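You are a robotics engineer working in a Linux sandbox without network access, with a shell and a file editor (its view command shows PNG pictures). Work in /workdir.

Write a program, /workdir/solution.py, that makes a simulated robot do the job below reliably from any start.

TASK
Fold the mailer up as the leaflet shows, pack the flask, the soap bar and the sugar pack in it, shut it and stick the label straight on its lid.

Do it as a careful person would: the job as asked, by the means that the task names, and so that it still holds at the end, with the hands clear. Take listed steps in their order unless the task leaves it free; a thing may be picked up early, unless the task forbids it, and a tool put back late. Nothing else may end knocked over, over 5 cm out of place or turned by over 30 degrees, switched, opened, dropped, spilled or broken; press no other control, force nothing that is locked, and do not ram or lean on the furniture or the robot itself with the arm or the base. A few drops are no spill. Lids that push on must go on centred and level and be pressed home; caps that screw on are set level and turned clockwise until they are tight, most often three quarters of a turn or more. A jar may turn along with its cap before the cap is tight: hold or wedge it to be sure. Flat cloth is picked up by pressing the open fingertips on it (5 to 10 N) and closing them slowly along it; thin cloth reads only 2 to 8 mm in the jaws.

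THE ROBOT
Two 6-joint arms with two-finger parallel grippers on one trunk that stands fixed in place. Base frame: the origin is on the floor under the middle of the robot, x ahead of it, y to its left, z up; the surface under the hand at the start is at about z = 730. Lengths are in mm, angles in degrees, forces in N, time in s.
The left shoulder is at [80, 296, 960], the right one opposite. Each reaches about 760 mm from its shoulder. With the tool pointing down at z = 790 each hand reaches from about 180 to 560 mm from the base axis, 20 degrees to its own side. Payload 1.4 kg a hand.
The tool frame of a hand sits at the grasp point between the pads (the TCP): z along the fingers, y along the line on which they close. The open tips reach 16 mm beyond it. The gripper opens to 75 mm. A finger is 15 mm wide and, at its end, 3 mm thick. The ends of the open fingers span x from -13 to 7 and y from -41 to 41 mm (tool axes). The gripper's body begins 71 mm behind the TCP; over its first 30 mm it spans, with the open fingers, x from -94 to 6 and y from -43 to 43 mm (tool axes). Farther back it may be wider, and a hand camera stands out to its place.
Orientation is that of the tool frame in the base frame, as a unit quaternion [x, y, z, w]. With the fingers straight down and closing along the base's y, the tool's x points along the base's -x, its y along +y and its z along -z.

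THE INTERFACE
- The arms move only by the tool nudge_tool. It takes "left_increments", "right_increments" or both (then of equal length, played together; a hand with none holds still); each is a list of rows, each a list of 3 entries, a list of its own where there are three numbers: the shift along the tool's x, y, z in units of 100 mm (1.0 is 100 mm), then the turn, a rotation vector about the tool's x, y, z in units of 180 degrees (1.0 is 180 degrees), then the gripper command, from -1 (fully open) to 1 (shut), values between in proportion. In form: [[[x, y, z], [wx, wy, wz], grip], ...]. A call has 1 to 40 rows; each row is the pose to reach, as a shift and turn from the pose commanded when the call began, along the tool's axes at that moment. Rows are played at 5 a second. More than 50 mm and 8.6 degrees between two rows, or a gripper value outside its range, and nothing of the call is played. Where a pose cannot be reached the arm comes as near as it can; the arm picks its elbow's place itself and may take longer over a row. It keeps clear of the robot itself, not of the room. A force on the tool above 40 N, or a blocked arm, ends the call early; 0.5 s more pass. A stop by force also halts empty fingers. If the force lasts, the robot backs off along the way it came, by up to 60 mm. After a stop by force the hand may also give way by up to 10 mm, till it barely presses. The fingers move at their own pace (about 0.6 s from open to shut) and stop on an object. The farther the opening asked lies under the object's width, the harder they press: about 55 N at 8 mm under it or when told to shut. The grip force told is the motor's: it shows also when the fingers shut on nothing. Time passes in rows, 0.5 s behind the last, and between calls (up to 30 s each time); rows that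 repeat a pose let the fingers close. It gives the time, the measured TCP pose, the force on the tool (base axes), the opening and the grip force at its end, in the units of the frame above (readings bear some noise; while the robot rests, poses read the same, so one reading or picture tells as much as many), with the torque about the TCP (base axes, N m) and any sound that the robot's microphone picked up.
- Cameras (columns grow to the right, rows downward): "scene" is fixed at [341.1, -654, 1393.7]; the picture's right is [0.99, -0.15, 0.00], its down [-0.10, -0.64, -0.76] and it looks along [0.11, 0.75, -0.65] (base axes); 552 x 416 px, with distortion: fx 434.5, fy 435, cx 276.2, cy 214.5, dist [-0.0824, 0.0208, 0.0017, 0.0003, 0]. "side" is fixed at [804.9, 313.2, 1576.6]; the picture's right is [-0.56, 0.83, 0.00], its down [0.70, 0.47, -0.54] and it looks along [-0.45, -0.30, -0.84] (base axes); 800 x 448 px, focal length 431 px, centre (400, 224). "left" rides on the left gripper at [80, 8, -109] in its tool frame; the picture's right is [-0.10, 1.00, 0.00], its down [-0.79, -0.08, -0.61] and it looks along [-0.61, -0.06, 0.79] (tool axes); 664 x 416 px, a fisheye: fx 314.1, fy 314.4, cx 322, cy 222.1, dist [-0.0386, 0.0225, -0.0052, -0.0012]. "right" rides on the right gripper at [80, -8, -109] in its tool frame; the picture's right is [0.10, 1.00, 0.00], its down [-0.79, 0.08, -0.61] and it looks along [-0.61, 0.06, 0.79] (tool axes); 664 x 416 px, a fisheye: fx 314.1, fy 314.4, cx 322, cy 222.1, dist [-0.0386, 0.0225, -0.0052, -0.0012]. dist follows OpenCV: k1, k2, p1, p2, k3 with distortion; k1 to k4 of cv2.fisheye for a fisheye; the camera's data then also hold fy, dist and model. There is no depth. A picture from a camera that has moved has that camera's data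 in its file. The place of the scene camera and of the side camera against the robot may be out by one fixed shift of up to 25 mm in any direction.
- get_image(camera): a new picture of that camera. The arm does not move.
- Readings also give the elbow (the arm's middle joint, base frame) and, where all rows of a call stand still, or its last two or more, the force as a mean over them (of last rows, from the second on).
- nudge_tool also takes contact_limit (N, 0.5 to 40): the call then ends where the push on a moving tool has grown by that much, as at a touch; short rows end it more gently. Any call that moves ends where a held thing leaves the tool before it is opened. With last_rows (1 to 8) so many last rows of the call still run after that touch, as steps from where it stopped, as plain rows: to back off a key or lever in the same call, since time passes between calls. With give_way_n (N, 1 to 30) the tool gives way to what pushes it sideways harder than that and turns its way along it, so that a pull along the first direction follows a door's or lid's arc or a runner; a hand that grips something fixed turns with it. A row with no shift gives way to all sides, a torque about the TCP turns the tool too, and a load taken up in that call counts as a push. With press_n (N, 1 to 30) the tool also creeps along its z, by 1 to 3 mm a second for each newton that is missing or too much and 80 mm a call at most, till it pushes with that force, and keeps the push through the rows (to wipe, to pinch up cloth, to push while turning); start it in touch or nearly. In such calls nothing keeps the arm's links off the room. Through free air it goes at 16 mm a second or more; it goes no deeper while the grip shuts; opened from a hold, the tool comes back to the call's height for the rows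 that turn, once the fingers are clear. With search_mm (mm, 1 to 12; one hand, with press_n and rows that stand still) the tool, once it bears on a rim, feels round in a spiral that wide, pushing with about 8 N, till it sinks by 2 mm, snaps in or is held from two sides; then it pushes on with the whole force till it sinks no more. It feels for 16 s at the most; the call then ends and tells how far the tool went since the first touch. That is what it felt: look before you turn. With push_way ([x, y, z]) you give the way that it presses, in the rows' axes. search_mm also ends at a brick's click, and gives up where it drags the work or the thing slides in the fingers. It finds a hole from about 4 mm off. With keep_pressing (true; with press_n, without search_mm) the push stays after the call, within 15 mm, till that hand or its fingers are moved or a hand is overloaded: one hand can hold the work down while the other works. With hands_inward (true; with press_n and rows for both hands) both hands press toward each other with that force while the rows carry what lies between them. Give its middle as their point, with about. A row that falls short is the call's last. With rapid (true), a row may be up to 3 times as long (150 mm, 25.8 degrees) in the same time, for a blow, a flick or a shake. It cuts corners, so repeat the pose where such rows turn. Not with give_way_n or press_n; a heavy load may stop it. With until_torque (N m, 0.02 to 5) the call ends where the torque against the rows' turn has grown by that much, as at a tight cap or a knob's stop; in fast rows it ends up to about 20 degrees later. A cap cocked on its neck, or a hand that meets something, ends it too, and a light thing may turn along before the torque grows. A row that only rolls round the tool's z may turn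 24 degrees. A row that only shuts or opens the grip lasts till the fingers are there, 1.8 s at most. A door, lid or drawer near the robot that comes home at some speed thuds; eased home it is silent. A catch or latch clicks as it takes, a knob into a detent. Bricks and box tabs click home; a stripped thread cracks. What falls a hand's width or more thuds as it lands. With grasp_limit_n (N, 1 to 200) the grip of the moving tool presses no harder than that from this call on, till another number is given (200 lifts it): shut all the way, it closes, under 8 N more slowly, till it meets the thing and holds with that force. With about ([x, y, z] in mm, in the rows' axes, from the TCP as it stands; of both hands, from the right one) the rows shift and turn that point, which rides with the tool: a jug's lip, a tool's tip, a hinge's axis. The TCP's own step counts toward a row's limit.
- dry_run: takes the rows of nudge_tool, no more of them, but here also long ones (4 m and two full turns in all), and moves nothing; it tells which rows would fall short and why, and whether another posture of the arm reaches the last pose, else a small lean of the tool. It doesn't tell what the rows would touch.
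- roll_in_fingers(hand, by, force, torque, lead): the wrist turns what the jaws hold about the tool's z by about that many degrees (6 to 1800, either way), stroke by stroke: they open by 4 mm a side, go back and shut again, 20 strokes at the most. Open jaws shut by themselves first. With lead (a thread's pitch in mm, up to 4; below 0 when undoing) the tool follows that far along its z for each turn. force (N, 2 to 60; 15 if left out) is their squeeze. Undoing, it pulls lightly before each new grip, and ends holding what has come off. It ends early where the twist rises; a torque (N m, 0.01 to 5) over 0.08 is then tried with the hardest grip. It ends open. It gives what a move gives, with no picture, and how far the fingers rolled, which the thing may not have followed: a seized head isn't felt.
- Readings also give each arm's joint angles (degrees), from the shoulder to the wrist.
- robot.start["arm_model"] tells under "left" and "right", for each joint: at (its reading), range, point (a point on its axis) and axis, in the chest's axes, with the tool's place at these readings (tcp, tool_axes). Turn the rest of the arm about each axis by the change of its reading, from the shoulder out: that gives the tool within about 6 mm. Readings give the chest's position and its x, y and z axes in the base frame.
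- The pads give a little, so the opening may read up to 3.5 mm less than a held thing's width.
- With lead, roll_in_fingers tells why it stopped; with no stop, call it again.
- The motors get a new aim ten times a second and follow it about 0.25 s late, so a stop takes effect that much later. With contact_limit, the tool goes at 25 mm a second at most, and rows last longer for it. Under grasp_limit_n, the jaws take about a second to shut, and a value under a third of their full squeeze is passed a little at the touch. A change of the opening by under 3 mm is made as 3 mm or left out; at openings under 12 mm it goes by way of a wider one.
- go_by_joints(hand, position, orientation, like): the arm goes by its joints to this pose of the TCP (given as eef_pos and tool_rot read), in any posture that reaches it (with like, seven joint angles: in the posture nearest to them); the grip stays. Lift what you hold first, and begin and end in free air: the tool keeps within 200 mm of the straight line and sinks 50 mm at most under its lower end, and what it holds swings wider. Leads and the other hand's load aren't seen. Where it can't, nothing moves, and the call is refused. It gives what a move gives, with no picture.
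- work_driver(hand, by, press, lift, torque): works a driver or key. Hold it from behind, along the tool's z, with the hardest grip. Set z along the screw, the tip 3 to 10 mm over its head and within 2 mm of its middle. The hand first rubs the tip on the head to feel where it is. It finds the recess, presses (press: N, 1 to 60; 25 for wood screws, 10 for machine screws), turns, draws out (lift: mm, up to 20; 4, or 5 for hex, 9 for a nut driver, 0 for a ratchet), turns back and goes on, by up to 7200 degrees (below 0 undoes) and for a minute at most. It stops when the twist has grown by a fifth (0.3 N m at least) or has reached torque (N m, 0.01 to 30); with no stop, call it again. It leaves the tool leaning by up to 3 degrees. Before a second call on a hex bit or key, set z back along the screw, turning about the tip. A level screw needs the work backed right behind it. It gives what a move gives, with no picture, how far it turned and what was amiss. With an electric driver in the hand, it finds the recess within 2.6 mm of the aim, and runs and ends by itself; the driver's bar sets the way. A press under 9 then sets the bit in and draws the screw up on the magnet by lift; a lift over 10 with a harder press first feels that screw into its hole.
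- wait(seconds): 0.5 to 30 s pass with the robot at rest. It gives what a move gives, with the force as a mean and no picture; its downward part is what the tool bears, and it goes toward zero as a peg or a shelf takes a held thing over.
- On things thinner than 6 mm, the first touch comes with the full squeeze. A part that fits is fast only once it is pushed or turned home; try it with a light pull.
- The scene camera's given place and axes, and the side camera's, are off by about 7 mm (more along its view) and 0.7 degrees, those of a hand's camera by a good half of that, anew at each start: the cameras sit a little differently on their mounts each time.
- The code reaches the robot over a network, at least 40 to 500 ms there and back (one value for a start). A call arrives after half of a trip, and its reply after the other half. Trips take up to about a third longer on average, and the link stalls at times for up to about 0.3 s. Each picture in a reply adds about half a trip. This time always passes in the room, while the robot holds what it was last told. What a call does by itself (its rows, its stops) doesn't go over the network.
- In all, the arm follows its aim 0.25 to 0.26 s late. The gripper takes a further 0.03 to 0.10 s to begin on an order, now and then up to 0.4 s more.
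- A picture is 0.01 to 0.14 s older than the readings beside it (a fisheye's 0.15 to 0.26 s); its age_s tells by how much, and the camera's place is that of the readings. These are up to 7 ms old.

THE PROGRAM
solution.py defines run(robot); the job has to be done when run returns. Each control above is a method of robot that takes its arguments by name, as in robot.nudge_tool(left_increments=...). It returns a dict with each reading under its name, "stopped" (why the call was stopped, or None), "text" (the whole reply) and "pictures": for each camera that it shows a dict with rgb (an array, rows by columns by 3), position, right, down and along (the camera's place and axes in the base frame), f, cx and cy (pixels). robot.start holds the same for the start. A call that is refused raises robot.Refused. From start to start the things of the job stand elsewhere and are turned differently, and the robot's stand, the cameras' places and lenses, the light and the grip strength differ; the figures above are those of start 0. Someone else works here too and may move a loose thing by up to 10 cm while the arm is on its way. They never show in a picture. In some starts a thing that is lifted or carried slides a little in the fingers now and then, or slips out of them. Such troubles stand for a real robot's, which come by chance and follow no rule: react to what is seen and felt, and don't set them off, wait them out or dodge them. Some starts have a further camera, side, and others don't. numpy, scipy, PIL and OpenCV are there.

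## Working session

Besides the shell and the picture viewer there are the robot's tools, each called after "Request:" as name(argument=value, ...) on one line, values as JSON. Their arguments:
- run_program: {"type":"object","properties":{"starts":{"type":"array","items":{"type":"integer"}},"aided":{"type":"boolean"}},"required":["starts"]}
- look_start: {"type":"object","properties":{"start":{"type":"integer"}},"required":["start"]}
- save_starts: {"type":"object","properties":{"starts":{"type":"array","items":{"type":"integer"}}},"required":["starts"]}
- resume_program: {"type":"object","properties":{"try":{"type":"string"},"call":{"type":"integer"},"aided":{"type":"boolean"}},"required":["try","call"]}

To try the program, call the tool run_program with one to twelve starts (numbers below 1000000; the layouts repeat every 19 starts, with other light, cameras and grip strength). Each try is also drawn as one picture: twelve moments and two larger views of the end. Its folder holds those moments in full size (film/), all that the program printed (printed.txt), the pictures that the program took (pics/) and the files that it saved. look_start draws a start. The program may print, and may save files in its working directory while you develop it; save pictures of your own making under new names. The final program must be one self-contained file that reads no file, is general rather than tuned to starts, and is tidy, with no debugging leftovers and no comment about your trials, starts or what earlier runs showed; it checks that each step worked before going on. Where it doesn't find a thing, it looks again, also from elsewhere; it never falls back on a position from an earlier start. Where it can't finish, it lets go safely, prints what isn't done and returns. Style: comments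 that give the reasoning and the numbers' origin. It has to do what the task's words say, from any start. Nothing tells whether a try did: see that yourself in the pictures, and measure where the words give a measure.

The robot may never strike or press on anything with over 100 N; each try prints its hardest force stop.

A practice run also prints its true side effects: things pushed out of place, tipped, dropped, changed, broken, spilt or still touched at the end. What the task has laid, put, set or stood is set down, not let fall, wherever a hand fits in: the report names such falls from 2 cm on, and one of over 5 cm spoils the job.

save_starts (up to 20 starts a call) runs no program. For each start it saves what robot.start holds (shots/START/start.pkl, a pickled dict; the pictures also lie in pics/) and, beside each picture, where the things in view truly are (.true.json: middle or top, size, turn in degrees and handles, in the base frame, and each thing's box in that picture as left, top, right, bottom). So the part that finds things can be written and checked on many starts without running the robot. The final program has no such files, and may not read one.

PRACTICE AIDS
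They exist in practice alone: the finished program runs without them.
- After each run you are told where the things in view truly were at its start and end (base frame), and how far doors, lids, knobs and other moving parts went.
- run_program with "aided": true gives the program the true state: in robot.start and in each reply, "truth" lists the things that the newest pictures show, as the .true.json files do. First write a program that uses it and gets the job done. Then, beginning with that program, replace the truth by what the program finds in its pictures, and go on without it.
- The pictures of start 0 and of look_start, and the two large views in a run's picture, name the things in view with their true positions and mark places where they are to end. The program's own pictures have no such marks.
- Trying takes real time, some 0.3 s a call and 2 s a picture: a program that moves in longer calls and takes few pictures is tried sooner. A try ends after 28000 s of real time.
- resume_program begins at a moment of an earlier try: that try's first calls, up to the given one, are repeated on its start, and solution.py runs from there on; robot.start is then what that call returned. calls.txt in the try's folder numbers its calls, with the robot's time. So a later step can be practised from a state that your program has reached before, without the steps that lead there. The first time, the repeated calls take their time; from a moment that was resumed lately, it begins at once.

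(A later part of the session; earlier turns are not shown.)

View /workdir/v/a.png

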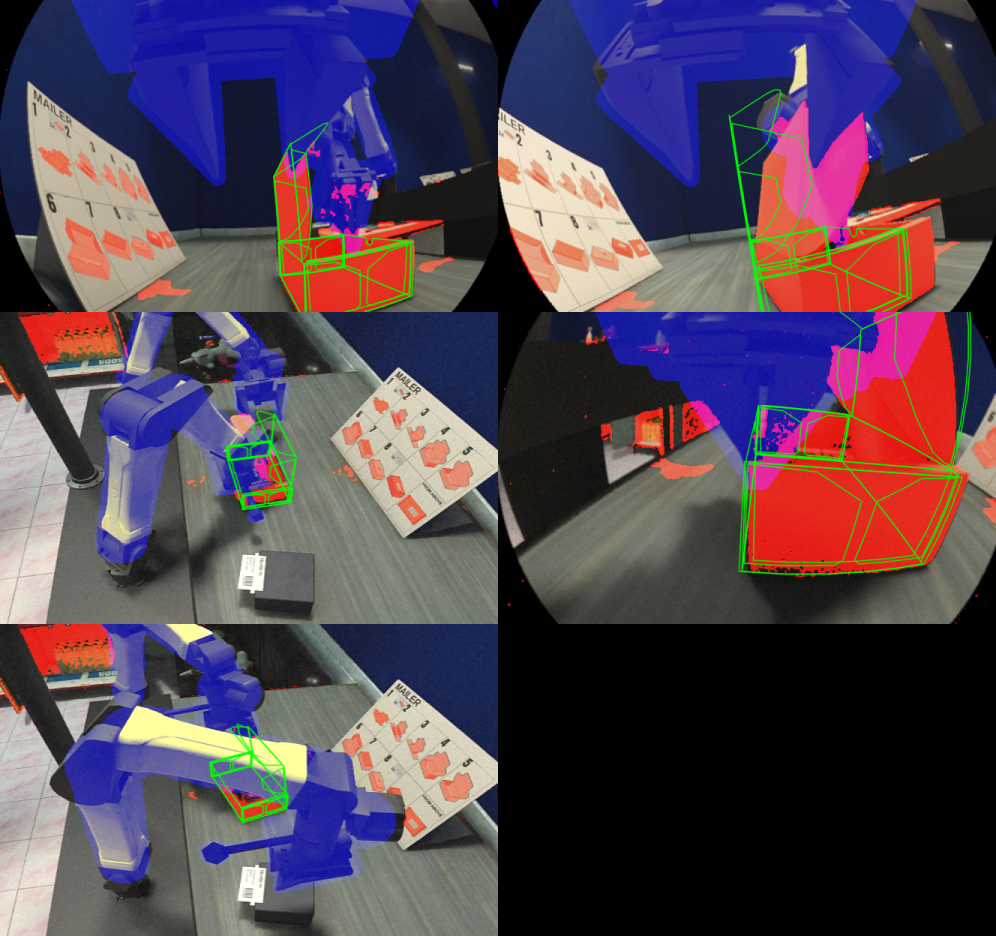

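```bash
cd /workdir && export OMP_NUM_THREADS=1 && grep -n -i "wing" src/model.py | cut -c1-260; sed -n '/def give/,/^    def [a-fh-z]/p' src/arm.py; grep -n "STIFF\|lag" src/arm.py | cut -c1-200
```

```text
38:    wing = [(93.2, 125), (99.2, 125.5), (111.1, 130.4), (129, 147.3), (146.6, 173.1), (146.6, 211.5), (93.2, 230.6)]
43:                ('wing', 'lid', 92.1, wing),
    def give(self, q, force, point):
        """How far the command has to lie beyond q (degrees) for this point of the tool to exert this force."""
        T, p, a = self.chain(q)
        return np.degrees(np.cross(a, apply(T, point) - p) @ force / 1000 / STIFFNESS)

    def inverse(self, T):
14:STIFFNESS = np.array([80, 80, 80, 10, 10, 10])            # N m per radian, from force against lag
41:        self.lag = np.array([[0.45, 1.55, 1.05, 0.75, 0.78, 0.7], [0.45, 1.25, 0.75, 0.75, 0.78, 0.7]])
82:        return np.degrees(np.cross(a, apply(T, point) - p) @ force / 1000 / STIFFNESS)
```

```bash
cd /workdir && export OMP_NUM_THREADS=1 && cat > /tmp/lw2.py <<'E'
import sys,re; sys.path.insert(0,'/workdir/tools')
from fast import *
side=sys.argv[1]; sg=SIDES[side]; W=f'mailer {side} lid wing'
def f(run):
    out=[]
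    L=lines(run,rf'\] {side} wing \d')
    if not L: return
    R=Run(run)
    for n0,l in L[:1]:
        ns=[n for n in range(n0+1,n0+22) if n in R.S and R.hand(n)==side][1:7]; s=f"{run:7s}"
        set_state(R.b,R.S[ns[0]][1]); Me=R.b.tracker.M.copy(); P=panel_poses(Me,R.b.tracker.angles)['lid']; a=R.b.arms[side]
        T0=R.TT[ns[0]-R.n0]; M0=tpose(T0['mailer'])
        if W not in T0: return
        def crease(T): return -apply(inv(M0),np.array(T[W]['centre']))[1]-28*sin(T[W]['now'])
        for n in ns[1:]:
            T=R.TT[n-R.n0]; w=R.width(n,side)/2; r=R.S[n][2]
            def tip(q): 
                p=max((apply(inv(P)@a.true_pose(q,0),[0,k*w,16]) for k in (1,-1)),key=lambda p:p[2]); return sg*p[0]-92.1,p[2]
            b,h=tip(np.array(r[side+'_joint angles'])[a.USED]); bt,ht=tip(R.S[n+1][1][side]['told']); th=T[W]['now']; d=crease(T)-crease(T0)
            s+=f" |{b:3.0f},{h:3.0f} c{ht-h:3.0f} a{th:3.0f} d{d:3.0f} e{(h-d)*cos(th)-b*sin(th):3.0f}"
        out.append(s)
    return '\n'.join(out)
for n in sys.argv[2:]: each(f,n)
E
python3 /tmp/lw2.py left 99 98; python3 /tmp/lw2.py right 99
```

```text
99:42   | 38, 19 c 14 a 13 d 14 e -3 | 35, 28 c 15 a 26 d 14 e -3 | 26, 30 c 16 a 38 d 14 e -3 | 27, 34 c 18 a 38 d 17 e -3 | -4, 45 c  6 a108 d -1 e-11
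99:47   | 37, 20 c 13 a 13 d 13 e -2 | 31, 29 c 14 a 26 d 13 e  0 | 23, 32 c 13 a 38 d 14 e -0 | 23, 33 c 16 a 38 d 15 e  0 | -1, 43 c -0 a100 d -1 e -6
99:49   | 37, 22 c 12 a 14 d 15 e -2 | 32, 31 c 12 a 28 d 14 e -1 | 22, 32 c 13 a 41 d 13 e -1 | 23, 35 c 14 a 42 d 16 e -1 |  0, 40 c  5 a 97 d  1 e -5
99:68   | 37, 22 c 12 a 15 d 11 e  1 | 31, 31 c 12 a 32 d 10 e  2 | 21, 36 c 10 a 55 d  7 e -0 | -1, 44 c  0 a 98 d -3 e -6 |-21, 37 c -0 a126 d -6 e -9
99:97   | 36, 22 c 12 a 16 d 13 e -1 | 30, 32 c 11 a 33 d 13 e  0 | 20, 36 c 10 a 56 d 10 e -2 | -1, 45 c  1 a 99 d  0 e -6 |-24, 38 c -1 a128 d -4 e -7
99:98   | 38, 21 c 12 a 15 d 13 e -2 | 33, 32 c 11 a 33 d 12 e -2 | 22, 36 c  9 a 56 d  8 e -3 |  0, 42 c  2 a 97 d -1 e -6 |-21, 36 c -0 a126 d -5 e -7
99:100  | 38, 21 c 13 a 14 d 13 e -2 | 32, 29 c 14 a 30 d 12 e -1 | 23, 35 c 10 a 50 d 11 e -2 | -1, 42 c  1 a100 d -0 e -7 |-21, 35 c  1 a127 d -3 e -7
99:101  | 37, 21 c 13 a 15 d 11 e -0 | 32, 32 c 12 a 33 d 11 e  1 | 20, 38 c  8 a 58 d  7 e -1 | -2, 45 c  3 a 99 d -2 e -5 |-22, 35 c-11 a127 d -5 e -7
99:108  | 36, 20 c 12 a 12 d 13 e -0 | 30, 27 c 15 a 19 d 15 e  1 | 21, 27 c 17 a 26 d 16 e  1 | 22, 35 c 18 a 29 d 21 e  2 |  4, 21 c 27 a 18 d 19 e  0
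99:110  | 38, 22 c 14 a 15 d 13 e -1 | 30, 33 c 12 a 37 d 11 e -0 | 20, 39 c  8 a 61 d  8 e -2 | -2, 45 c  1 a100 d -2 e -6 |-24, 35 c -1 a131 d -4 e -7
99:113  | 35, 20 c 13 a 14 d 11 e  0 | 30, 30 c 14 a 28 d 13 e  1 | 20, 36 c  9 a 55 d  8 e -1 | -3, 42 c  1 a100 d -2 e -5 |-23, 35 c  0 a128 d -5 e -6
98:38   | 38, 22 c 13 a 17 d 13 e -2 | 21, 38 c 10 a 56 d 10 e -2 | -1, 45 c  2 a 98 d  0 e -5 |-21, 36 c  3 a126 d -4 e -6 |-38, 42 c  2 a130 d -5 e -1
98:39   | 39, 23 c 13 a 14 d 13 e -1 | 24, 34 c 13 a 41 d 13 e -0 | -2, 46 c -0 a 99 d  0 e -5 |-20, 36 c -4 a125 d -4 e -6 |-37, 42 c  0 a133 d -3 e -4
98:42   | 37, 23 c 13 a 15 d 13 e  1 | 21, 38 c 11 a 56 d  9 e -1 | -2, 47 c  1 a101 d -2 e -7 |-23, 38 c-10 a129 d -5 e -9 |-37, 43 c  1 a131 d -7 e -4
98:47   | 36, 21 c 13 a 14 d 14 e -1 | 24, 30 c 16 a 32 d 16 e -0 |  3, 19 c 26 a 17 d 19 e -1 |-17, 14 c 23 a 19 d 18 e  2 |-30, 14 c 29 a 19 d 24 e  0
98:50   | 37, 21 c 13 a 19 d 12 e -4 | 21, 38 c  9 a 57 d  9 e -3 |  2, 40 c 11 a 95 d  5 e -5 |-18, 33 c -6 a128 d -0 e -6 |-36, 40 c -6 a134 d -2 e -3
98:54   | 38, 20 c 14 a 14 d 11 e -1 | 21, 36 c  9 a 60 d  7 e -3 | -2, 45 c -1 a101 d -3 e -7 |-22, 36 c -2 a128 d -5 e -8 |-37, 42 c -0 a130 d -5 e -2
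98:67   | 34, 24 c  6 a 15 d 15 e  0 | 20, 35 c  3 a 48 d 12 e  1 |  1, 38 c  3 a 95 d  7 e -4 |-21, 35 c -2 a130 d -1 e -6 |-40, 41 c -5 a132 d -5 e -0
98:68   | 36, 22 c 12 a 13 d 13 e -0 | 24, 32 c 13 a 35 d 14 e  1 |  5, 21 c 22 a 25 d 18 e  1 |-18, 13 c 21 a 19 d 17 e  2 |-31, 12 c 28 a 20 d 21 e  3
98:71   | 33, 25 c  6 a 14 d 15 e  1 | 20, 39 c  3 a 51 d 10 e  3 | -2, 45 c -0 a 97 d  0 e -4 |-22, 39 c -2 a125 d -3 e -6 |-40, 43 c -1 a132 d -4 e -2
98:75   | 35, 24 c  7 a 15 d 14 e  2 | 21, 36 c  4 a 43 d 11 e  4 | -0, 39 c  3 a 94 d  5 e -2 |-21, 36 c -3 a127 d -2 e -6 |-38, 41 c -5 a134 d -6 e -5
98:82   | 35, 21 c 15 a 14 d 13 e -0 | 22, 37 c 10 a 52 d  9 e -0 | -4, 47 c  2 a101 d -2 e -6 |-23, 37 c-12 a128 d -6 e -8 |-39, 40 c -2 a135 d -5 e -4
98:93   | 36, 25 c  7 a 14 d 14 e  2 | 21, 40 c  3 a 51 d 10 e  3 | -1, 45 c -0 a 94 d  1 e -3 |-20, 41 c -1 a121 d -4 e -6 |-37, 43 c  0 a130 d -6 e -3
99:42   | 37, 19 c 12 a 15 d  7 e  1 | 32, 30 c 11 a 34 d  7 e  2 | 21, 35 c  8 a 52 d  5 e  2 |  1, 41 c  1 a 91 d  4 e -1 |-21, 34 c -0 a129 d -1 e -6
99:47   | 36, 22 c 14 a 25 d  8 e -2 | 29, 34 c 14 a 47 d  6 e -2 | 21, 42 c  7 a 65 d  5 e -3 |  1, 46 c -8 a 98 d  4 e -7 |-19, 37 c-12 a130 d  1 e -8
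99:49   | 35, 24 c 13 a 25 d  7 e  0 | 29, 34 c 13 a 43 d  7 e  0 | 17, 41 c  8 a 64 d  6 e -0 | -4, 47 c  1 a100 d  1 e -4 |-24, 38 c -9 a128 d -2 e -5
99:68   | 35, 25 c 12 a 25 d  7 e  2 | 29, 35 c 12 a 42 d  6 e  2 | 20, 43 c 10 a 59 d  5 e  3 | -3, 45 c -2 a 94 d  2 e -0 |-23, 34 c -7 a129 d  1 e -4
99:97   | 36, 26 c 12 a 28 d  9 e -2 | 29, 37 c 11 a 46 d  7 e -1 | 20, 42 c  9 a 62 d  6 e -1 |  0, 46 c  5 a 93 d  5 e -3 |-22, 34 c -8 a133 d  3 e -4
99:98   | 36, 23 c 13 a 24 d  8 e -1 | 30, 33 c 13 a 42 d  7 e -0 | 20, 40 c  9 a 61 d  5 e -1 | -2, 46 c  0 a 96 d  2 e -3 |-23, 37 c-12 a129 d -0 e -6
99:100  | 37, 21 c 14 a 18 d  7 e  1 | 31, 32 c 13 a 39 d  5 e  1 | 20, 35 c 11 a 57 d  5 e -0 | -2, 44 c  1 a 98 d  1 e -4 |-22, 36 c -0 a130 d -2 e -8
99:101  | 37, 21 c 12 a 21 d  7 e -0 | 30, 32 c 11 a 42 d  5 e  0 | 20, 39 c  7 a 62 d  4 e -2 | -1, 42 c  2 a 98 d  2 e -5 |-22, 35 c  1 a133 d  1 e -7
99:108  | 37, 20 c 16 a 15 d  9 e  1 | 29, 35 c 11 a 41 d  8 e  2 | 19, 37 c 10 a 56 d  6 e  1 | -2, 46 c  2 a 99 d  2 e -5 |-21, 38 c-13 a129 d -0 e -7
99:110  | 36, 24 c  9 a 26 d  6 e -0 | 29, 33 c  9 a 42 d  5 e  1 | 21, 40 c  5 a 58 d  4 e  1 |  1, 43 c  1 a 90 d  3 e -1 |-21, 38 c  0 a124 d  1 e -3
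99:113  | 36, 24 c 14 a 31 d  6 e -3 | 30, 38 c 13 a 53 d  4 e -4 | 21, 44 c  3 a 69 d  3 e -5 | -3, 43 c -9 a104 d  2 e -7 |-25, 31 c-10 a140 d  1 e -7
```

```bash
cd /workdir && export OMP_NUM_THREADS=1 && sed -n 175,200p src/fold.py; python3 /tmp/cc.py 99:108 785 795 M | cut -c1-150; cat > /tmp/nf.py <<'E'
import sys; sys.path.insert(0,'/workdir/tools')
from fast import *
import lib
b=up(bot_from('99:108','end')); a=b.arms['left']
def place(hand,X,pitch):
    s=SIDES[hand]; return b.pinch_pose('front',(s*X,-104),90+s*pitch,-s,{'front':max(b.tracker.angles['front'],83)})
T=place('left',65,34)@pose([0,0,-65]); q=a.solve(T); print(q.round(),a.goal.round(),b.arms['right'].goal.round(),{k:round(v) for k,v in b.tracker.angles.items()})
card=b.card(); bes=b.posture('right')
for nm,x in (('end',q),('start',a.goal)):
    body=placed(a,x,75); print(nm,b.spare(body),b.spare(body,bes),b.spare(body,bes,card))
    d=card.query(body[1][:,:3])[0]-body[1][:,3]; i=d.argsort()[:4]; print(i,d[i].round(),apply(inv(b.tracker.M),body[1][i,:3]).round())
E
python3 /tmp/nf.py
```

```text
            T = place(*option)
            return self.rate(option[0], [(T, 40), (T @ pose([0, 0, -65]), 40), (move @ T, 20)], cards=[card, card, card_then])

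        card = self.card()
        option = self.choose([(hand, X, pitch) for pitch in pitches for hand in holders for X in places], rating, 'the front wall')
        self.park(other(option[0]))
        self.pinch(option[0], lambda: place(*option))
        return option[0]

    def set_front(self):
        """Turn the front wall in a pinch till its ears meet the side panels. It then stays at 82 degrees or more;
        at less, its ears would later hold the top strips up."""
        def swing(angle):
            A, B = [panel_poses(self.tracker.M, {'front': front})['front'] for front in (max(self.tracker.angles['front'], 83), angle)]
            return B @ inv(A)

        hand = self.hold_front(HANDS, (-25, 5, -55, 35), swing(145), self.card({'front': 145}))
        path = [swing(angle) @ self.here(hand) for angle in (85, 100, 115, 130, 145)]
        self.go(hand, *path, speed=8, push=-4 * UP)
        self.dwell()
        self.check_hold(hand)
        self.go(hand, *path[-2::-1], speed=8)
        self.let_go(hand)
        self.look(hand, moved=8, changed={'front': 84}, spread=2)

    def hold_ear(self, move):
785 r nu 21 tip [ 392 -132  226] told [ 388 -137  228] w75 g0 F [6 0 2] q [-15   8  98  76  90 -17] 
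786 l nu 22 tip [-18 -73 189] told [-19 -72 182] w74 g0 F [2 0 3] q [51 15 97 64 96 48] 
787 get_image left
788 get_image left
789 get_image scene
790 l nu 22 tip [-341   66  226] told [-343   61  230] w74 g0 F [6 1 2] q [-15   6 100  74  89 -18] 
791 r nu 24 tip [-22 -72 192] told [-27 -63 190] w75 g0 F [-3 -7 -2] q [57 26 81 69 97 54] 
792 get_image right
793 get_image right
794 get_image scene
[ 37.  -9. 151.  10.  69. -35.] [-15.   7. 100.  75.  90. -18.] [-15.   9.  98.  76.  90. -17.] {'front': 89, 'back': 89, 'lid': 7, 'tuck': 60, 'left front ear': 90, 'left back ear': 89, 'left wing': 11, 'left outer': 90, 'left top': 80, 'left inner': 99, 'right front ear': 89, 'right back ear': 89, 'right wing': 95, 'right outer': 90, 'right top': 80, 'right inner': 99}
end 8.157896360355949 8.157896360355949 -6.2450487676285915
[335 332 331 318] [6. 6. 7. 8.] [[-78.   2. 193.]
 [-62.   2. 204.]
 [-62. -12. 204.]
 [-68.  -0. 192.]]
start 17.799999999999955 17.799999999999955 17.799999999999955
[1 3 5 9] [175. 175. 176. 176.] [[-302.   62.  224.]
 [-303.   58.  224.]
 [-304.   55.  224.]
 [-300.   67.  230.]]Traceback (most recent call last):
  File "/tmp/cc.py", line 8, in <module>
    nx=R.S[n+1][1][h]; Tt=a.true_pose(nx['told'],0)
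       ~~~^^^^^
KeyError: 796
```

```bash
cd /workdir && export OMP_NUM_THREADS=1 && cat > /tmp/e2.py <<'E'
import sys; sys.path.insert(0,'/workdir/tools')
from ed import *
put('src/fold.py','    WING = ((72','    def fold_flap(','''    WING = ((72, -18, 0, 0), (42, -18, 0, 0), (41, 11, -1.2, 2.2), (36, 23, -1.7, 2.1), (28, 32, -2, 1.8), (18, 37, -2.3, 1.2),
            (0, 40, -2.5, 0), (-20, 35, -2.2, -1.3), (-38, 35, 0, 0))

''')
sub('src/fold.py','''    def fold_flap(self, hand, name, grips, way, peak=None):
        """One finger pushes a flap over and the jaws slide astride the fold; closing, they bring it to the peak angle.
        A grip is the place along the crease, and the fingers' heading and flip."""''','''    def fold_flap(self, hand, name, grips, way, peak=None, give=0):
        """One finger pushes a flap over and the jaws slide astride the fold; closing, they bring it to the peak angle.
        A grip is the place along the crease, and the fingers' heading and flip. The lid yields forwards by `give` mm per N."""''')
put('src/fold.py','''        for beyond, ahead, outwards, forwards in way[1:]:''','''        if peak:
            shut =''','''        for beyond, ahead, outwards, forwards in way[1:]:
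            ahead += give * max(forwards, 0)
            self.go(hand, place(*grip, beyond, ahead + more * (forwards > 0)), speed=6, push=lid @ (outwards * panel.out + forwards * UP))
            lack = (place(*grip, beyond, ahead) - self.arms[hand].true_pose())[:3, 3] @ lid[:, 2]
            self.check(lack < 14 or not peak, f'the {name} does not give way')
            more = np.clip(more + lack, -4, 10)
''')
sub('src/fold.py','''    def fold_wing(self, side):
        s = SIDES[side]
        self.fold_flap(side, side + ' wing', [(Y, 90 + s * (90 + slope), flip * s) for Y, slope, flip in
                                              ((170, 10, 1), (175, 20, 1), (180, 18, -1))], self.WING, 160)
''','''    def fold_wing(self, side, give):
        s = SIDES[side]
        grips = [(Y, 90 + s * (90 + slope), flip * s) for Y, slope, flip in ((170, 10, 1), (175, 20, 1), (180, 18, -1))]
        self.fold_flap(side, side + ' wing', grips, self.WING, 160, give)
''')
sub('src/job.py',"self.fold_wing('right')","self.fold_wing('right', give=3)")
sub('src/job.py',"self.fold_wing('left')","self.fold_wing('left', give=6)      # with two flaps folded there is no hold on the lid itself")
sub('src/bot.py','''        if arm.leeway(q) > 0 and free(path[-1], q):
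            mine.append(path + [q])
            rest = min(theirs, key=lambda one: span(one[-1], q))
            if free(q, rest[-1]):''','''        if arm.leeway(q) > 0 and free(path[-1], q, k / 200):        # the longer the search, the less room will do
            mine.append(path + [q])
            rest = min(theirs, key=lambda one: span(one[-1], q))
            if free(q, rest[-1], k / 200):''')
sub('src/bot.py','''        def free(a, b):''','''        def free(a, b, less=0):''')
sub('src/bot.py','''for at, room in ends]) - 2 for q''','''for at, room in ends]) - 2 - less for q''')
E
python3 /tmp/e2.py; cat >> /tmp/nf.py <<'E'
import time
def fol(h,J,*a,**k): print(len(J),[round(b.spare(placed(b.arms[h],q,75),bes,card)) for q in J])
b.follow=fol; a.adrift=False; t=time.time(); b.travel('left',T,40); print(time.time()-t)
E
python3 /tmp/nf.py | tail -2; grep -n "" runs/099_start101/log.txt | sed -n '/DONE 13/,/DONE 14/p' | cut -c1-160;  python3 /tmp/cc.py 99:101 640 656 B | cut -c1-150; python3 /tmp/cc.py 99:108 386 394 M | cut -c1-150
```

```text
63 [18, 18, 18, 18, 18, 18, 18, 18, 18, 18, 18, 18, 18, 18, 18, 18, 18, 18, 18, 18, 18, 18, 18, 18, 18, 18, 18, 18, 18, 18, 18, 18, 18, 17, 18, 18, 18, 18, 18, 18, 18, 18, 18, 18, 18, 18, 18, 17, 15, -1, 13, 18, 5, 4, 4, 1, 0, -2, -3, 3, 7, 0, -6]
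14.360495805740356
115:[640] DONE 13 load 3s
116:[640] site 377 -18 -88 c0.0
117:[642] find suga 0.58 [1. 2. 0.]
118:[642] sugar pack 1 33 0.4
119:[645] ODD ['left hand out of reach, approached as far as the arm can: row 1 (row 1']
120:[646] ODD ['left hand out of reach, approached as far as the arm can: row 1 (row 1']
121:[647] ODD ['left hand out of reach, approached as far as the arm can: row 1 (row 1']
122:[648] ODD ['left hand out of reach, approached as far as the arm can: row 1 (row 1']
123:[649] ODD ['left hand out of reach, approached as far as the arm can: row 1 (row 1']
124:[650] ODD ['left hand out of reach, approached as far as the arm can: row 1 (row 1']
125:[651] ODD ['stopped in row 3 (left hand): the force on the tool passed its limit a']
126:[651] Trouble with packing the sugar pack: the left hand was stopped in row 3 (left hand): the force on the tool passed its limit at 68 N (the readings are 
127:[662] look ls 376  li~-1  M[390.0, -22.0, 731.0] -88.0 t0 fw=89.2 lfe=89.5 llw=0.8 lwt=80.8 rfe=89.5 rlw=0.5 rwt=80.4
128:[667] look rs 256  li~-1  M[390.0, -22.0, 731.0] -88.0 t0 fw=89.2 lfe=89.5 liw=98.5 llw=0.8 lwt=80.8 rfe=89.5 rlw=0.5 rwt=80.4
129:[667] site 377 -18 -88 c0.0
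130:[670] find suga 0.55 [1. 2. 0.]
131:[670] sugar pack 1 33 0.5
132:[689] find suga 0.68 [ 6.  1. -0.]
133:[689] DONE 14 load 4s
640 get_image left
641 l nu 25 tip [238 389 820] told [236 389 816] w75 g0 F [ 0 -1  2] q [-18  13 128  45  94 -15] 
642 get_image left
643 l nu 22 tip [224 391 796] told [224 393 797] w71 g0 F [ 5  2 -1] q [-10 -16 161  20 122  74] 
644 get_image left
645 l nu 2 tip [219 391 786] told [219 392 785] w71 g0 F [0 2 3] q [-10 -14 162  18 122  74] 
646 l nu 1 tip [221 391 787] told [219 392 785] w71 g0 F [0 2 3] q [-10 -14 162  17 122  74] 
647 l nu 6 tip [221 391 787] told [219 392 784] w71 g0 F [0 1 2] q [-10 -14 162  17 122  74] 
648 l nu 5 tip [221 391 787] told [219 392 784] w71 g0 F [0 1 2] q [-10 -14 162  17 122  74] 
649 l nu 4 tip [221 391 787] told [219 392 784] w71 g0 F [1 1 3] q [-10 -14 162  17 122  74] 
650 l nu 3 tip [221 391 787] told [219 392 784] w71 g0 F [1 1 3] q [-10 -14 162  17 122  74] 
651 l nu 6 tip [217 390 754] told [217 390 754] w71 g0 F [ 3 -1 -4] q [ -9  -2 164   4 122  74] STOP
652 l go 0 tip [215 390 753] told [217 390 754] w71 g0 F [-1 -2  1] q [ -9  -1 164   5 122  74] 
653 wait 
654 l nu 3 tip [219 390 754] told [224 392 757] w75 g0 F [ 2 -2 -3] q [ -9  -2 164   4 122  74] 
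655 l nu 6 tip [215 347 822] told [221 345 828] w75 g0 F [ 0  2 -5] q [  7 -19 155  41 122  92] 
656 r go 0 tip [ 308 -377  952] told [ 308 -377  952] w0 g9 F [0 0 0] q [-14   7  99  72  94 -16] 
386 get_image left
387 l nu 2 tip [-177   -8   76] told [-176   -5   72] w56 g0 F [0 2 2] q [ 13  13 138  11  60  19] 
388 l nu 7 tip [-164   -3   55] told [-161    4   53] w56 g0 F [-4  2  2] q [ 15  18 138   4  60  22] 
389 l nu 7 tip [-150    3   35] told [-147   11   33] w56 g0 F [-5  3  2] q [ 18  24 138  -2  62  24] 
390 l nu 10 tip [-146    3   40] told [-151    2   34] w3 g58 F [-1  2  4] q [ 17  23 138  -3  59  25] 
391 l nu 13 tip [-166    4    3] told [-166    4    3] w2 g58 F [0 1 4] q [ 21  28 134   1  72  24] STOP
392 l go 0 tip [-166    4    3] told [-166    4    3] w2 g58 F [0 1 3] q [ 21  28 134   1  72  24] 
393 wait 
394 l nu 23 tip [-163    3    4] told [-156    4  -16] w3 g58 F [-2  6 11] q [ 43  46 100  47 114  42] 
```

```bash
cd /workdir && export OMP_NUM_THREADS=1 && cat src/shape.py | sed -n 1,85p; cat > /tmp/g1.py <<'E'
import sys; sys.path.insert(0,'/workdir/tools')
from fast import *
def f(run):
    L=lines(run,'out of reach')
    if not L: return
    R=Run(run); out=[]; last=-9
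    for n,l in L:
        r=R.S[n][2]; t=[x for x in r['text'].split('\n') if 'out of reach' in x][0]; h=R.hand(n)
        if n>last+3 or len(sys.argv)>2:
            q=np.array(r[h+'_joint angles'])[R.b.arms[h].USED]
            out.append(f"{run} {n} {h[0]} {q.round()} {t[62:230]}")
        last=n
    return '\n'.join(out)
each(f,sys.argv[1])
E
python3 /tmp/g1.py 99;  python3 /tmp/g1.py 98
```

```text
# ---------------------------------------------------------------- the room that an arm takes

def lattice(corners, step):
    """Points all over the skin of the solid whose eight corners are given, as a 2 x 2 x 2 array."""
    corners = np.reshape(corners, (2, 2, 2, 3)).astype(float)
    counts = [int(np.linalg.norm(np.diff(corners, axis=k), axis=-1).max() / step) + 2 for k in range(3)]
    u, v, w = [np.c_[1 - t, t] for t in (np.linspace(0, 1, n) for n in counts)]
    points = np.einsum('ai,bj,ck,ijkd->abcd', u, v, w, corners)
    skin = np.ones(counts, bool)
    skin[1:-1, 1:-1, 1:-1] = False
    return points[skin]


def slab(a, b, step):
    """The solid between two rectangles, each given as z, x from, x to, y from, y to."""
    return lattice([[x, y, z] for z, x0, x1, y0, y1 in (a, b) for x in (x0, x1) for y in (y0, y1)], step)


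def finger(step):
    """One finger with its pad at y = 0 (tool axes); measured in the hands' pictures of each other."""
    sections = ((16, -6, 6, 0, 2.5), (-2, -20, 6, 0, 5.5), (-36, -55, 7, 0, 19), (-55, -90, 7, 0, 27))
    return np.vstack([slab(a, b, step * k) for a, b, k in zip(sections, sections[1:], (1, 1.6, 2.2))])


def both(points, opening):
    return np.vstack([(points + [0, opening / 2, 0]) * [1, side, 1] for side in (-1, 1)])


FINGER, ROUGH_FINGER = finger(2.5), finger(9)
PALM = slab((-60, -94, 6, -40, 40), (-85, -94, 6, -43, 43), 18)
UPPER_ARM = 10              # balls
STAND = 150, 886            # the front and the top of the robot's own stand
GUARDS = 14, 35, 16         # the robot keeps an arm this far from its stand and from the other arm, and a hand from its shoulder


def rod(a, b, radius):
    n = int(np.linalg.norm(np.subtract(a, b)) / max(radius * 0.7, 8)) + 2
    return np.linspace([*a, radius], [*b, radius], n)


def balls(arm, q, opening):
    """The arm as balls (x, y, z, radius), from the fingers to the shoulder, where its motors read it to be."""
    tool, p, axes = arm.chain(q)
    eye = arm.lens[:3, 3]
    hand = np.vstack([np.pad(np.vstack([both(ROUGH_FINGER, opening), PALM, arm.load]), ((0, 0), (0, 1))),
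                      rod([-44, 0, -100], [-44, 0, -170], 30), rod([-20, 0, -125], eye + [0, 0, -14], 6),
                      rod(eye + [5, 0, -7], eye + [8, 0, -11], 16)])
    hand[:, :3] = apply(tool, hand[:, :3])
    wrist = apply(tool, [-44, 0, -166])
    along = unit(p[3] - p[2])
    knuckle = p[2] + 55 * along + 50 * np.cross(along, axes[2])       # the forearm is cranked upwards
    return np.vstack([hand, rod(wrist, p[4] + unit(p[4] - wrist) * 8, 42), rod(p[4], p[3], 34),
                      rod(p[3], knuckle, 38), rod(knuckle, p[2], 42), np.linspace([*p[2], 42], [*p[1], 42], UPPER_ARM)])


def placed(arm, q, opening, T=None):
    """The arm's balls where the motors read them, and where they truly are."""
    read = balls(arm, q, opening)
    T, true = arm.true_pose(q, 0) if T is None else T, read.copy()
    true[:-UPPER_ARM, :3] = apply(T @ inv(arm.read_pose(q)), read[:-UPPER_ARM, :3])
    return read, true


def draw_arm(mask, picture, arm):
    """Mark the pixels in which an arm may stand."""
    T = arm.true_pose()
    for part in (*np.split(both(ROUGH_FINGER, arm.width), 2), PALM, PALM * [1, 1.25, 1.2] + [6, 0, 0]):
        uv, ok = picture.project(apply(T, part))
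        if ok.any():
            hull = cv2.convexHull(np.int32(uv))
            cv2.fillPoly(mask, [hull], 1)
            cv2.polylines(mask, [hull], True, 1, 14 if picture.name == arm.hand else 6)
    links = placed(arm, arm.q, 0)[1]
    links = links[links[:, 3] > 0]
    uv, _ = picture.project(links[:, :3])
    for centre, (*point, radius) in zip(uv, np.c_[apply(inv(picture.T), links[:, :3]), links[:, 3]]):
        if point[2] > radius:
            cv2.circle(mask, np.int32(centre).tolist(), int(picture.f[0] * radius / np.linalg.norm(point)) + 2, 1, -1)


def distance(a, b):
    """The least gap between two sets of balls, up to 60 mm."""
    a, b = [one[np.all((one > two.min(0) - 150) & (one < two.max(0) + 150), 1)] for one, two in ((a, b), (b, a))]
99:47 516 l [ 22.  20. 139.  -5.  99.  17.] 8 (row 8: the arm would meet the robot's body; short by 3.0 mm and 1.0 degrees)
99:49 513 l [ 40.  24. 129.   3. 109.  39.] 3 (row 3: the arm would meet the robot's body; short by 5.0 mm and 1.0 degrees)
99:68 509 l [ 39.  23. 131.  -2. 103.  25.] 2 (row 2: the arm would meet the robot's body; short by 8.0 mm and 1.0 degrees)
99:68 534 l [ 39.  23. 130.  -2. 103.  25.] 4 (row 4: the arm would meet the robot's body; short by 5.0 mm and 1.0 degrees)
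99:97 317 l [ 46.  26. 135.  -0.  66. -48.] 4 (row 4: the arm would meet the robot's body; short by 14.0 mm and 3.0 degrees)
99:100 394 l [ 55.  33. 122.  -0.  75. -37.] 1 (row 1: the arm would meet the robot's body; short by 5.0 mm and 1.0 degrees)
99:100 408 l [ 55.  32. 124.   0.  75. -38.] 4 (row 4: the arm would meet the robot's body; short by 9.0 mm and 2.0 degrees)
99:100 607 l [ 49.  33. 114.  13. 112.  40.] 2 (row 2: the arm would meet the robot's body; short by 17.0 mm and 2.0 degrees)
99:100 616 l [ 49.  32. 114.  14. 113.  40.] 4 (row 4: the arm would meet the robot's body; short by 4.0 mm and 1.0 degrees)
99:100 627 r [ 26.  20. 143. -14. 104.  26.]  4 (row 4: the arm would meet the robot's body; short by 9.0 mm and 2.0 degrees)
99:101 252 r [ 22.  20. 146.   9.  64. -86.]  4 (row 4: the arm would meet the robot's body; short by 5.0 mm and 1.0 degrees)
99:101 478 l [ 50.  34. 111.  12. 111.  51.] 3 (row 3: the arm would meet the robot's body; short by 6.0 mm and 1.0 degrees)
99:101 645 l [-10. -14. 162.  18. 122.  74.] 1 (row 1: the arm would meet the robot's body; short by 5.0 mm and 1.0 degrees)
99:110 559 l [ 28.  21. 134.   1. 104.  27.] 4 (row 4: the arm would meet the robot's body; short by 4.0 mm and 1.0 degrees)
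99:113 350 r [ 57.  58.  80.  62. 124.  49.]  7 (row 7: the arm would meet the robot's body; short by 4.0 mm and 0.0 degrees)
98:42 520 r [ 25.  18. 138.  -6. 100.  18.]  3 (row 3: the arm would meet the robot's body; short by 5.0 mm and 1.0 degrees)
98:50 436 l [ 41.  27. 124.   8. 109.  34.] 4 (row 4: the arm would meet the robot's body; short by 6.0 mm and 1.0 degrees)
98:50 493 r [ 34.  23. 131.   3. 108.  29.]  4 (row 4: the arm would meet the robot's body; short by 5.0 mm and 1.0 degrees)
98:67 428 l [ 27.  19. 138.  -2. 106.  28.] 2 (row 2: the arm would meet the robot's body; short by 6.0 mm and 1.0 degrees)
98:67 454 l [ 27.  19. 138.  -2. 105.  28.] 4 (row 4: the arm would meet the robot's body; short by 5.0 mm and 1.0 degrees)
98:71 474 l [ 38.  26. 130.   0. 106.  30.] 3 (row 3: the arm would meet the robot's body; short by 5.0 mm and 1.0 degrees)
98:71 499 l [ 38.  25. 129.   0. 106.  30.] 2 (row 2: the arm would meet the robot's body; short by 5.0 mm and 1.0 degrees)
98:71 566 r [ 42.  29. 123.   8. 110.  36.]  2 (row 2: the arm would meet the robot's body; short by 9.0 mm and 1.0 degrees)
98:75 511 l [ 28.  19. 137.  -6. 101.  26.] 2 (row 2: the arm would meet the robot's body; short by 10.0 mm and 1.0 degrees)
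98:82 469 l [ 50.  33. 112.  11. 111.  52.] 4 (row 4: the arm would meet the robot's body; short by 4.0 mm and 1.0 degrees)
98:82 479 l [ 50.  33. 111.  12. 111.  52.] 4 (row 4: the arm would meet the robot's body; short by 6.0 mm and 1.0 degrees)
98:82 496 l [ 50.  33. 111.  12. 112.  51.] 2 (row 2: the arm would meet the robot's body; short by 8.0 mm and 2.0 degrees)
98:82 601 l [-10.   1. 166.  -1. 122.  72.] 3 (row 3: the arm would meet the robot's body; short by 5.0 mm and 0.0 degrees)
98:82 621 l [-10. -19. 160.  24. 121.  71.] 23 (row 23: the arm would meet the robot's body; short by 8.0 mm and 0.0 degrees)
```

```bash
cd /workdir && export OMP_NUM_THREADS=1 && cat > /tmp/g2.py <<'E'
import sys; sys.path.insert(0,'/workdir/tools')
from fast import *
for run,ns in (('99:101',(643,645,650,651,672,674,675,676)),('98:82',(599,600,601,602,621))):
    R=Run(run); a=R.b.arms['left']
    for n in ns:
        r=R.S[n][2]
        if 'left_joint angles' not in r: continue
        set_state(R.b,R.S[n][1]); q=np.array(r['left_joint angles'])[a.USED]; told=R.S[n+1][1]['left']['told']
        s=f"{run} {n} {q.round()} {'SHORT' if 'out of reach' in r['text'] else ''}"
        for nm,B in (('told',balls(a,told,71)),('true',placed(a,q,71)[1])):
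            d=(B[:,::2]-STAND).max(1)-B[:,3]; i=d[:-UPPER_ARM].argmin()
            H=B[:-UPPER_ARM][B[:-UPPER_ARM,3]<=30]; U=B[-UPPER_ARM:]; D=np.linalg.norm(H[:,None,:3]-U[None,:,:3],axis=2)-H[:,3:]-U[:,3]; j,k=np.unravel_index(D.argmin(),D.shape)
            s+=f" | {nm} stand {d[i]:.0f} {B[i].round()} arm {D[j,k]:.0f} {H[j].round()}"
        print(s)
E
python3 /tmp/g2.py | sed 's/  */ /g'; python3 - <<'E'
import sys; sys.path.insert(0,'/workdir/tools')
from lib import *
L=log('99:101'); ims=[]
for n in (644,):
    ims.append(small(np.uint8(L[n][2]['pictures']['left']['rgb']),0.8))
import glob
ims.append(small(cv2.resize(cv2.imread(sorted(glob.glob('/workdir/runs/099_start101/film/*'))[8])[...,::-1],(664,416)),0.8))
save(sheet(ims,2))
E
```

```text
99:101 643 [-10. -16. 161. 20. 122. 74.] | told stand 17 [167. 414. 894. 0.] arm 64 [213. 323. 980. 30.] | true stand 5 [155. 355. 852. 0.] arm 65 [214. 329. 977. 30.]
99:101 645 [-10. -14. 162. 18. 122. 74.] SHORT | told stand 14 [164. 430. 894. 0.] arm 63 [213. 323. 968. 30.] | true stand 2 [152. 354. 843. 0.] arm 64 [213. 328. 967. 30.]
99:101 650 [-10. -14. 162. 17. 122. 74.] SHORT | told stand 14 [164. 430. 893. 0.] arm 63 [213. 323. 967. 30.] | true stand 3 [153. 355. 843. 0.] arm 64 [213. 328. 967. 30.]
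99:101 651 [ -9. -2. 164. 4. 122. 74.] | told stand 14 [164. 349. 810. 0.] arm 68 [216. 323. 938. 30.] | true stand 2 [152. 354. 812. 0.] arm 68 [215. 328. 934. 30.]
99:101 674 [-10. -2. 164. 3. 122. 74.] | told stand 18 [168. 351. 808. 0.] arm 69 [217. 325. 937. 30.] | true stand 9 [159. 356. 812. 0.] arm 72 [219. 330. 936. 30.]
99:101 675 [ -9. 6. 166. -6. 122. 74.] | told stand 17 [167. 350. 788. 0.] arm 72 [216. 324. 918. 30.] | true stand 9 [159. 355. 792. 0.] arm 76 [219. 328. 917. 30.]
99:101 676 [-10. 6. 166. -6. 122. 74.] | told stand 20 [170. 355. 792. 0.] arm 72 [217. 326. 921. 30.] | true stand 8 [158. 356. 793. 0.] arm 75 [217. 329. 917. 30.]
98:82 599 [-10. -10. 163. 12. 121. 72.] | told stand 18 [168. 352. 829. 0.] arm 66 [216. 324. 958. 30.] | true stand 2 [152. 355. 832. 0.] arm 64 [213. 329. 956. 30.]
98:82 600 [-10. -2. 165. 2. 122. 72.] | told stand 17 [167. 352. 809. 0.] arm 67 [215. 323. 938. 30.] | true stand 6 [156. 355. 811. 0.] arm 68 [215. 328. 936. 30.]
98:82 601 [-10. 1. 166. -1. 122. 72.] SHORT | told stand 13 [163. 351. 800. 0.] arm 65 [212. 323. 928. 30.] | true stand -1 [149. 354. 803. 0.] arm 65 [210. 327. 926. 30.]
98:82 602 [-10. 1. 166. -2. 122. 72.] SHORT | told stand 13 [163. 351. 799. 0.] arm 66 [212. 323. 927. 30.] | true stand -0 [150. 354. 802. 0.] arm 66 [211. 327. 925. 30.]
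98:82 621 [-10. -19. 160. 24. 121. 71.] SHORT | told stand 15 [165. 353. 858. 0.] arm 66 [214. 325. 986. 30.] | true stand -0 [150. 356. 861. 0.] arm 63 [210. 329. 985. 30.]
```

View /workdir/v/a.png

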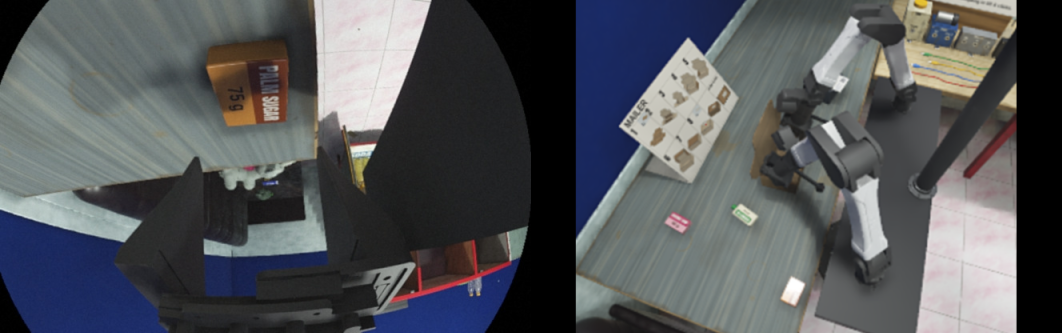

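```bash
cd /workdir && export OMP_NUM_THREADS=1 && cat > /tmp/e3.py <<'E'
import sys; sys.path.insert(0,'/workdir/tools')
from ed import *
sub('src/pack.py','''        T = T @ self.grip(*grip)
        return min(self.rate(nearer(T), [(T, 70), (pose(60 * UP) @ T, 70)], cards=[card] * 2, but=[name]),
                   card.query(apply(T, both(ROUGH_FINGER, 70)), distance_upper_bound=30)[0].min() / 10 - 1)
''','''        T = T @ self.grip(*grip)
        fingers = apply(T, both(ROUGH_FINGER, 70))
        return min(self.rate(nearer(T), [(T, 70), (pose(60 * UP) @ T, 70)], cards=[card] * 2, but=[name]),
                   card.query(fingers, distance_upper_bound=30)[0].min() / 10 - 1, (fingers[:, 0].min() - STAND[0]) / 16 - 1)
''')
sub('src/bot.py',"(true[hand], 0))]","(true[hand], 5))]")
sub('src/job.py','''                    self.let_go(hand, min(arm.width + 28, 75), 80)
''','''                    for wider, back in ((24, 12), (12, 70)):        # card that springs open may jam the jaws a second time
                        self.let_go(hand, min(arm.width + wider, 75), back)
''')
E
python3 /tmp/e3.py; cat > tools/mkmark.py <<'E'
"""mkmark.py RUN MARK CALL: a state for resuming after that call"""
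import sys; sys.path.insert(0,'/workdir/tools')
from fast import *
run,n=sys.argv[1],int(sys.argv[3]); _,st=pickle.load(open(folder(run)+f'/mark_{sys.argv[2]}.pkl','rb')); L=rawlog(run); ex=L[n+1][3]; d=st[2]
d['tracker'][2]['x']=ex['x'].copy()
for h in HANDS:
    a=d['arms'][h][2]; a.update({k:ex[h][k].copy() for k in ('told','goal','q','way')}); a['width']=a['opening']=L[n][2][h+'_grip_width']; a['adrift']=bool(L[n][2]['stopped'])
    a['errors']=ex['x'][d['tracker'][2]['block'][h]]
pickle.dump((n,st),open(folder(run)+f'/mark_c{n}.pkl','wb'))
E
python3 tools/mkmark.py 99:102 3 153 && cat > exp/wd.py <<'E'
def experiment(d):
    aid(); b = d.restore(); d.verbose = True
    b.withdraw(); d.verbose = False; b.review()
E
python3 tools/build.py wd 99:102 c153
```

```text
resume 099_start102 call 153
```

Request:
resume_program(try="099_start102", call=153, aided=true)

```text
start 102: the program ran to its end; ended at 406 s after 18 calls; force stops 1, the hardest at 40 N; side effects: none; picture: runs/100_start102/film.png
truly, at the start (base frame, mm): mailer middle [311.0, -53.0, 731.0], turned -98.0 degrees; flask middle [297.0, 385.0, 740.0], turned 133.0 degrees; mailer inside top [315.0, -53.0, 733.0], turned -98.0 degrees; soap bar middle [556.0, 238.0, 740.0], turned 155.0 degrees; sugar pack middle [401.0, 263.0, 740.0], turned 10.0 degrees; label middle [304.0, -356.0, 805.0], turned -110.0 degrees; mailer right outer wall middle [292.0, -187.0, 731.0], turned to -0.0 degrees (shut 90.0, open 0.0); mailer back wall middle [401.0, -66.0, 731.0], turned to -0.0 degrees (shut 90.0, open 0.0); mailer right back ear middle [382.0, -190.0, 731.0], turned to 0.0 degrees (shut 90.0, open 0.0); mailer right wall top middle [287.0, -221.0, 731.0], turned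 to 0.0 degrees (shut 90.0, open 0.0); mailer front wall middle [222.0, -40.0, 731.0], turned to 0.0 degrees (shut 90.0, open 0.0); mailer right front ear middle [205.0, -165.0, 731.0], turned to -0.0 degrees (shut 90.0, open 0.0); mailer left inner wall middle [340.0, 149.0, 731.0], turned to 0.0 degrees (shut 90.0, open 0.0); mailer right inner wall middle [282.0, -255.0, 731.0], turned to 0.0 degrees (shut 90.0, open 0.0); mailer left wall top middle [335.0, 115.0, 731.0], turned to 0.0 degrees (shut 90.0, open 0.0); mailer lid middle [489.0, -78.0, 731.0], turned to -0.0 degrees (shut 90.0, open 0.0)
truly, at the end (base frame, mm): mailer middle [283.0, 13.0, 732.0], turned -102.0 degrees; flask middle [297.0, 385.0, 740.0], turned 133.0 degrees; mailer inside top [287.0, 13.0, 733.0], turned -102.0 degrees; soap bar middle [556.0, 238.0, 740.0], turned 155.0 degrees; sugar pack middle [402.0, 266.0, 740.0], turned 7.0 degrees; label middle [304.0, -356.0, 805.0], turned -110.0 degrees; mailer front wall middle [195.0, 32.0, 732.0], turned to -0.0 degrees (shut 90.0, open 0.0); mailer right front ear middle [170.0, -92.0, 732.0], turned to 0.6 degrees (shut 90.0, open 0.0); mailer right outer wall middle [255.0, -119.0, 732.0], turned to 0.0 degrees (shut 90.0, open 0.0); mailer left front ear middle [222.0, 155.0, 732.0], turned to 0.4 degrees (shut 90.0, open 0.0); mailer right back ear middle [348.0, -114.0, 755.0], turned to 64.7 degrees (shut 90.0, open 0.0); mailer back wall middle [372.0, -5.0, 732.0], turned to -0.0 degrees (shut 90.0, open 0.0); mailer left outer wall middle [311.0, 146.0, 732.0], turned to 0.4 degrees (shut 90.0, open 0.0); mailer left back ear middle [390.0, 88.0, 757.0], turned to 100.3 degrees (shut 90.0, open 0.0); mailer right wall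 top middle [248.0, -153.0, 732.0], turned to -0.0 degrees (shut 90.0, open 0.0); mailer left wall top middle [318.0, 180.0, 732.0], turned to 0.0 degrees (shut 90.0, open 0.0)
truly, parts that move: mailer right outer wall turns from 90 (shut) to 0 (open) degrees: -0 at the start, -0 to 0.4 on the way, 0 at the end; mailer back wall turns from 90 (shut) to 0 (open) degrees: -0 at the start, -0.1 to -0 on the way, -0 at the end; mailer right back ear turns from 90 (shut) to 0 (open) degrees: 0 at the start, 0 to 121.8 on the way, 64.7 at the end; mailer right wall top turns from 90 (shut) to 0 (open) degrees: 0 at the start, 0 to 0 on the way, -0 at the end; mailer front wall turns from 90 (shut) to 0 (open) degrees: 0 at the start, 0 to 0 on the way, -0 at the end; mailer right front ear turns from 90 (shut) to 0 (open) degrees: -0 at the start, -0 to 0.7 on the way, 0.6 at the end; mailer left inner wall turns from 90 (shut) to 0 (open) degrees: 0 at the start, 0 to 0 on the way, -0 at the end; mailer right inner wall turns from 90 (shut) to 0 (open) degrees: 0 at the start, 0 to 0 on the way, -0 at the end
```

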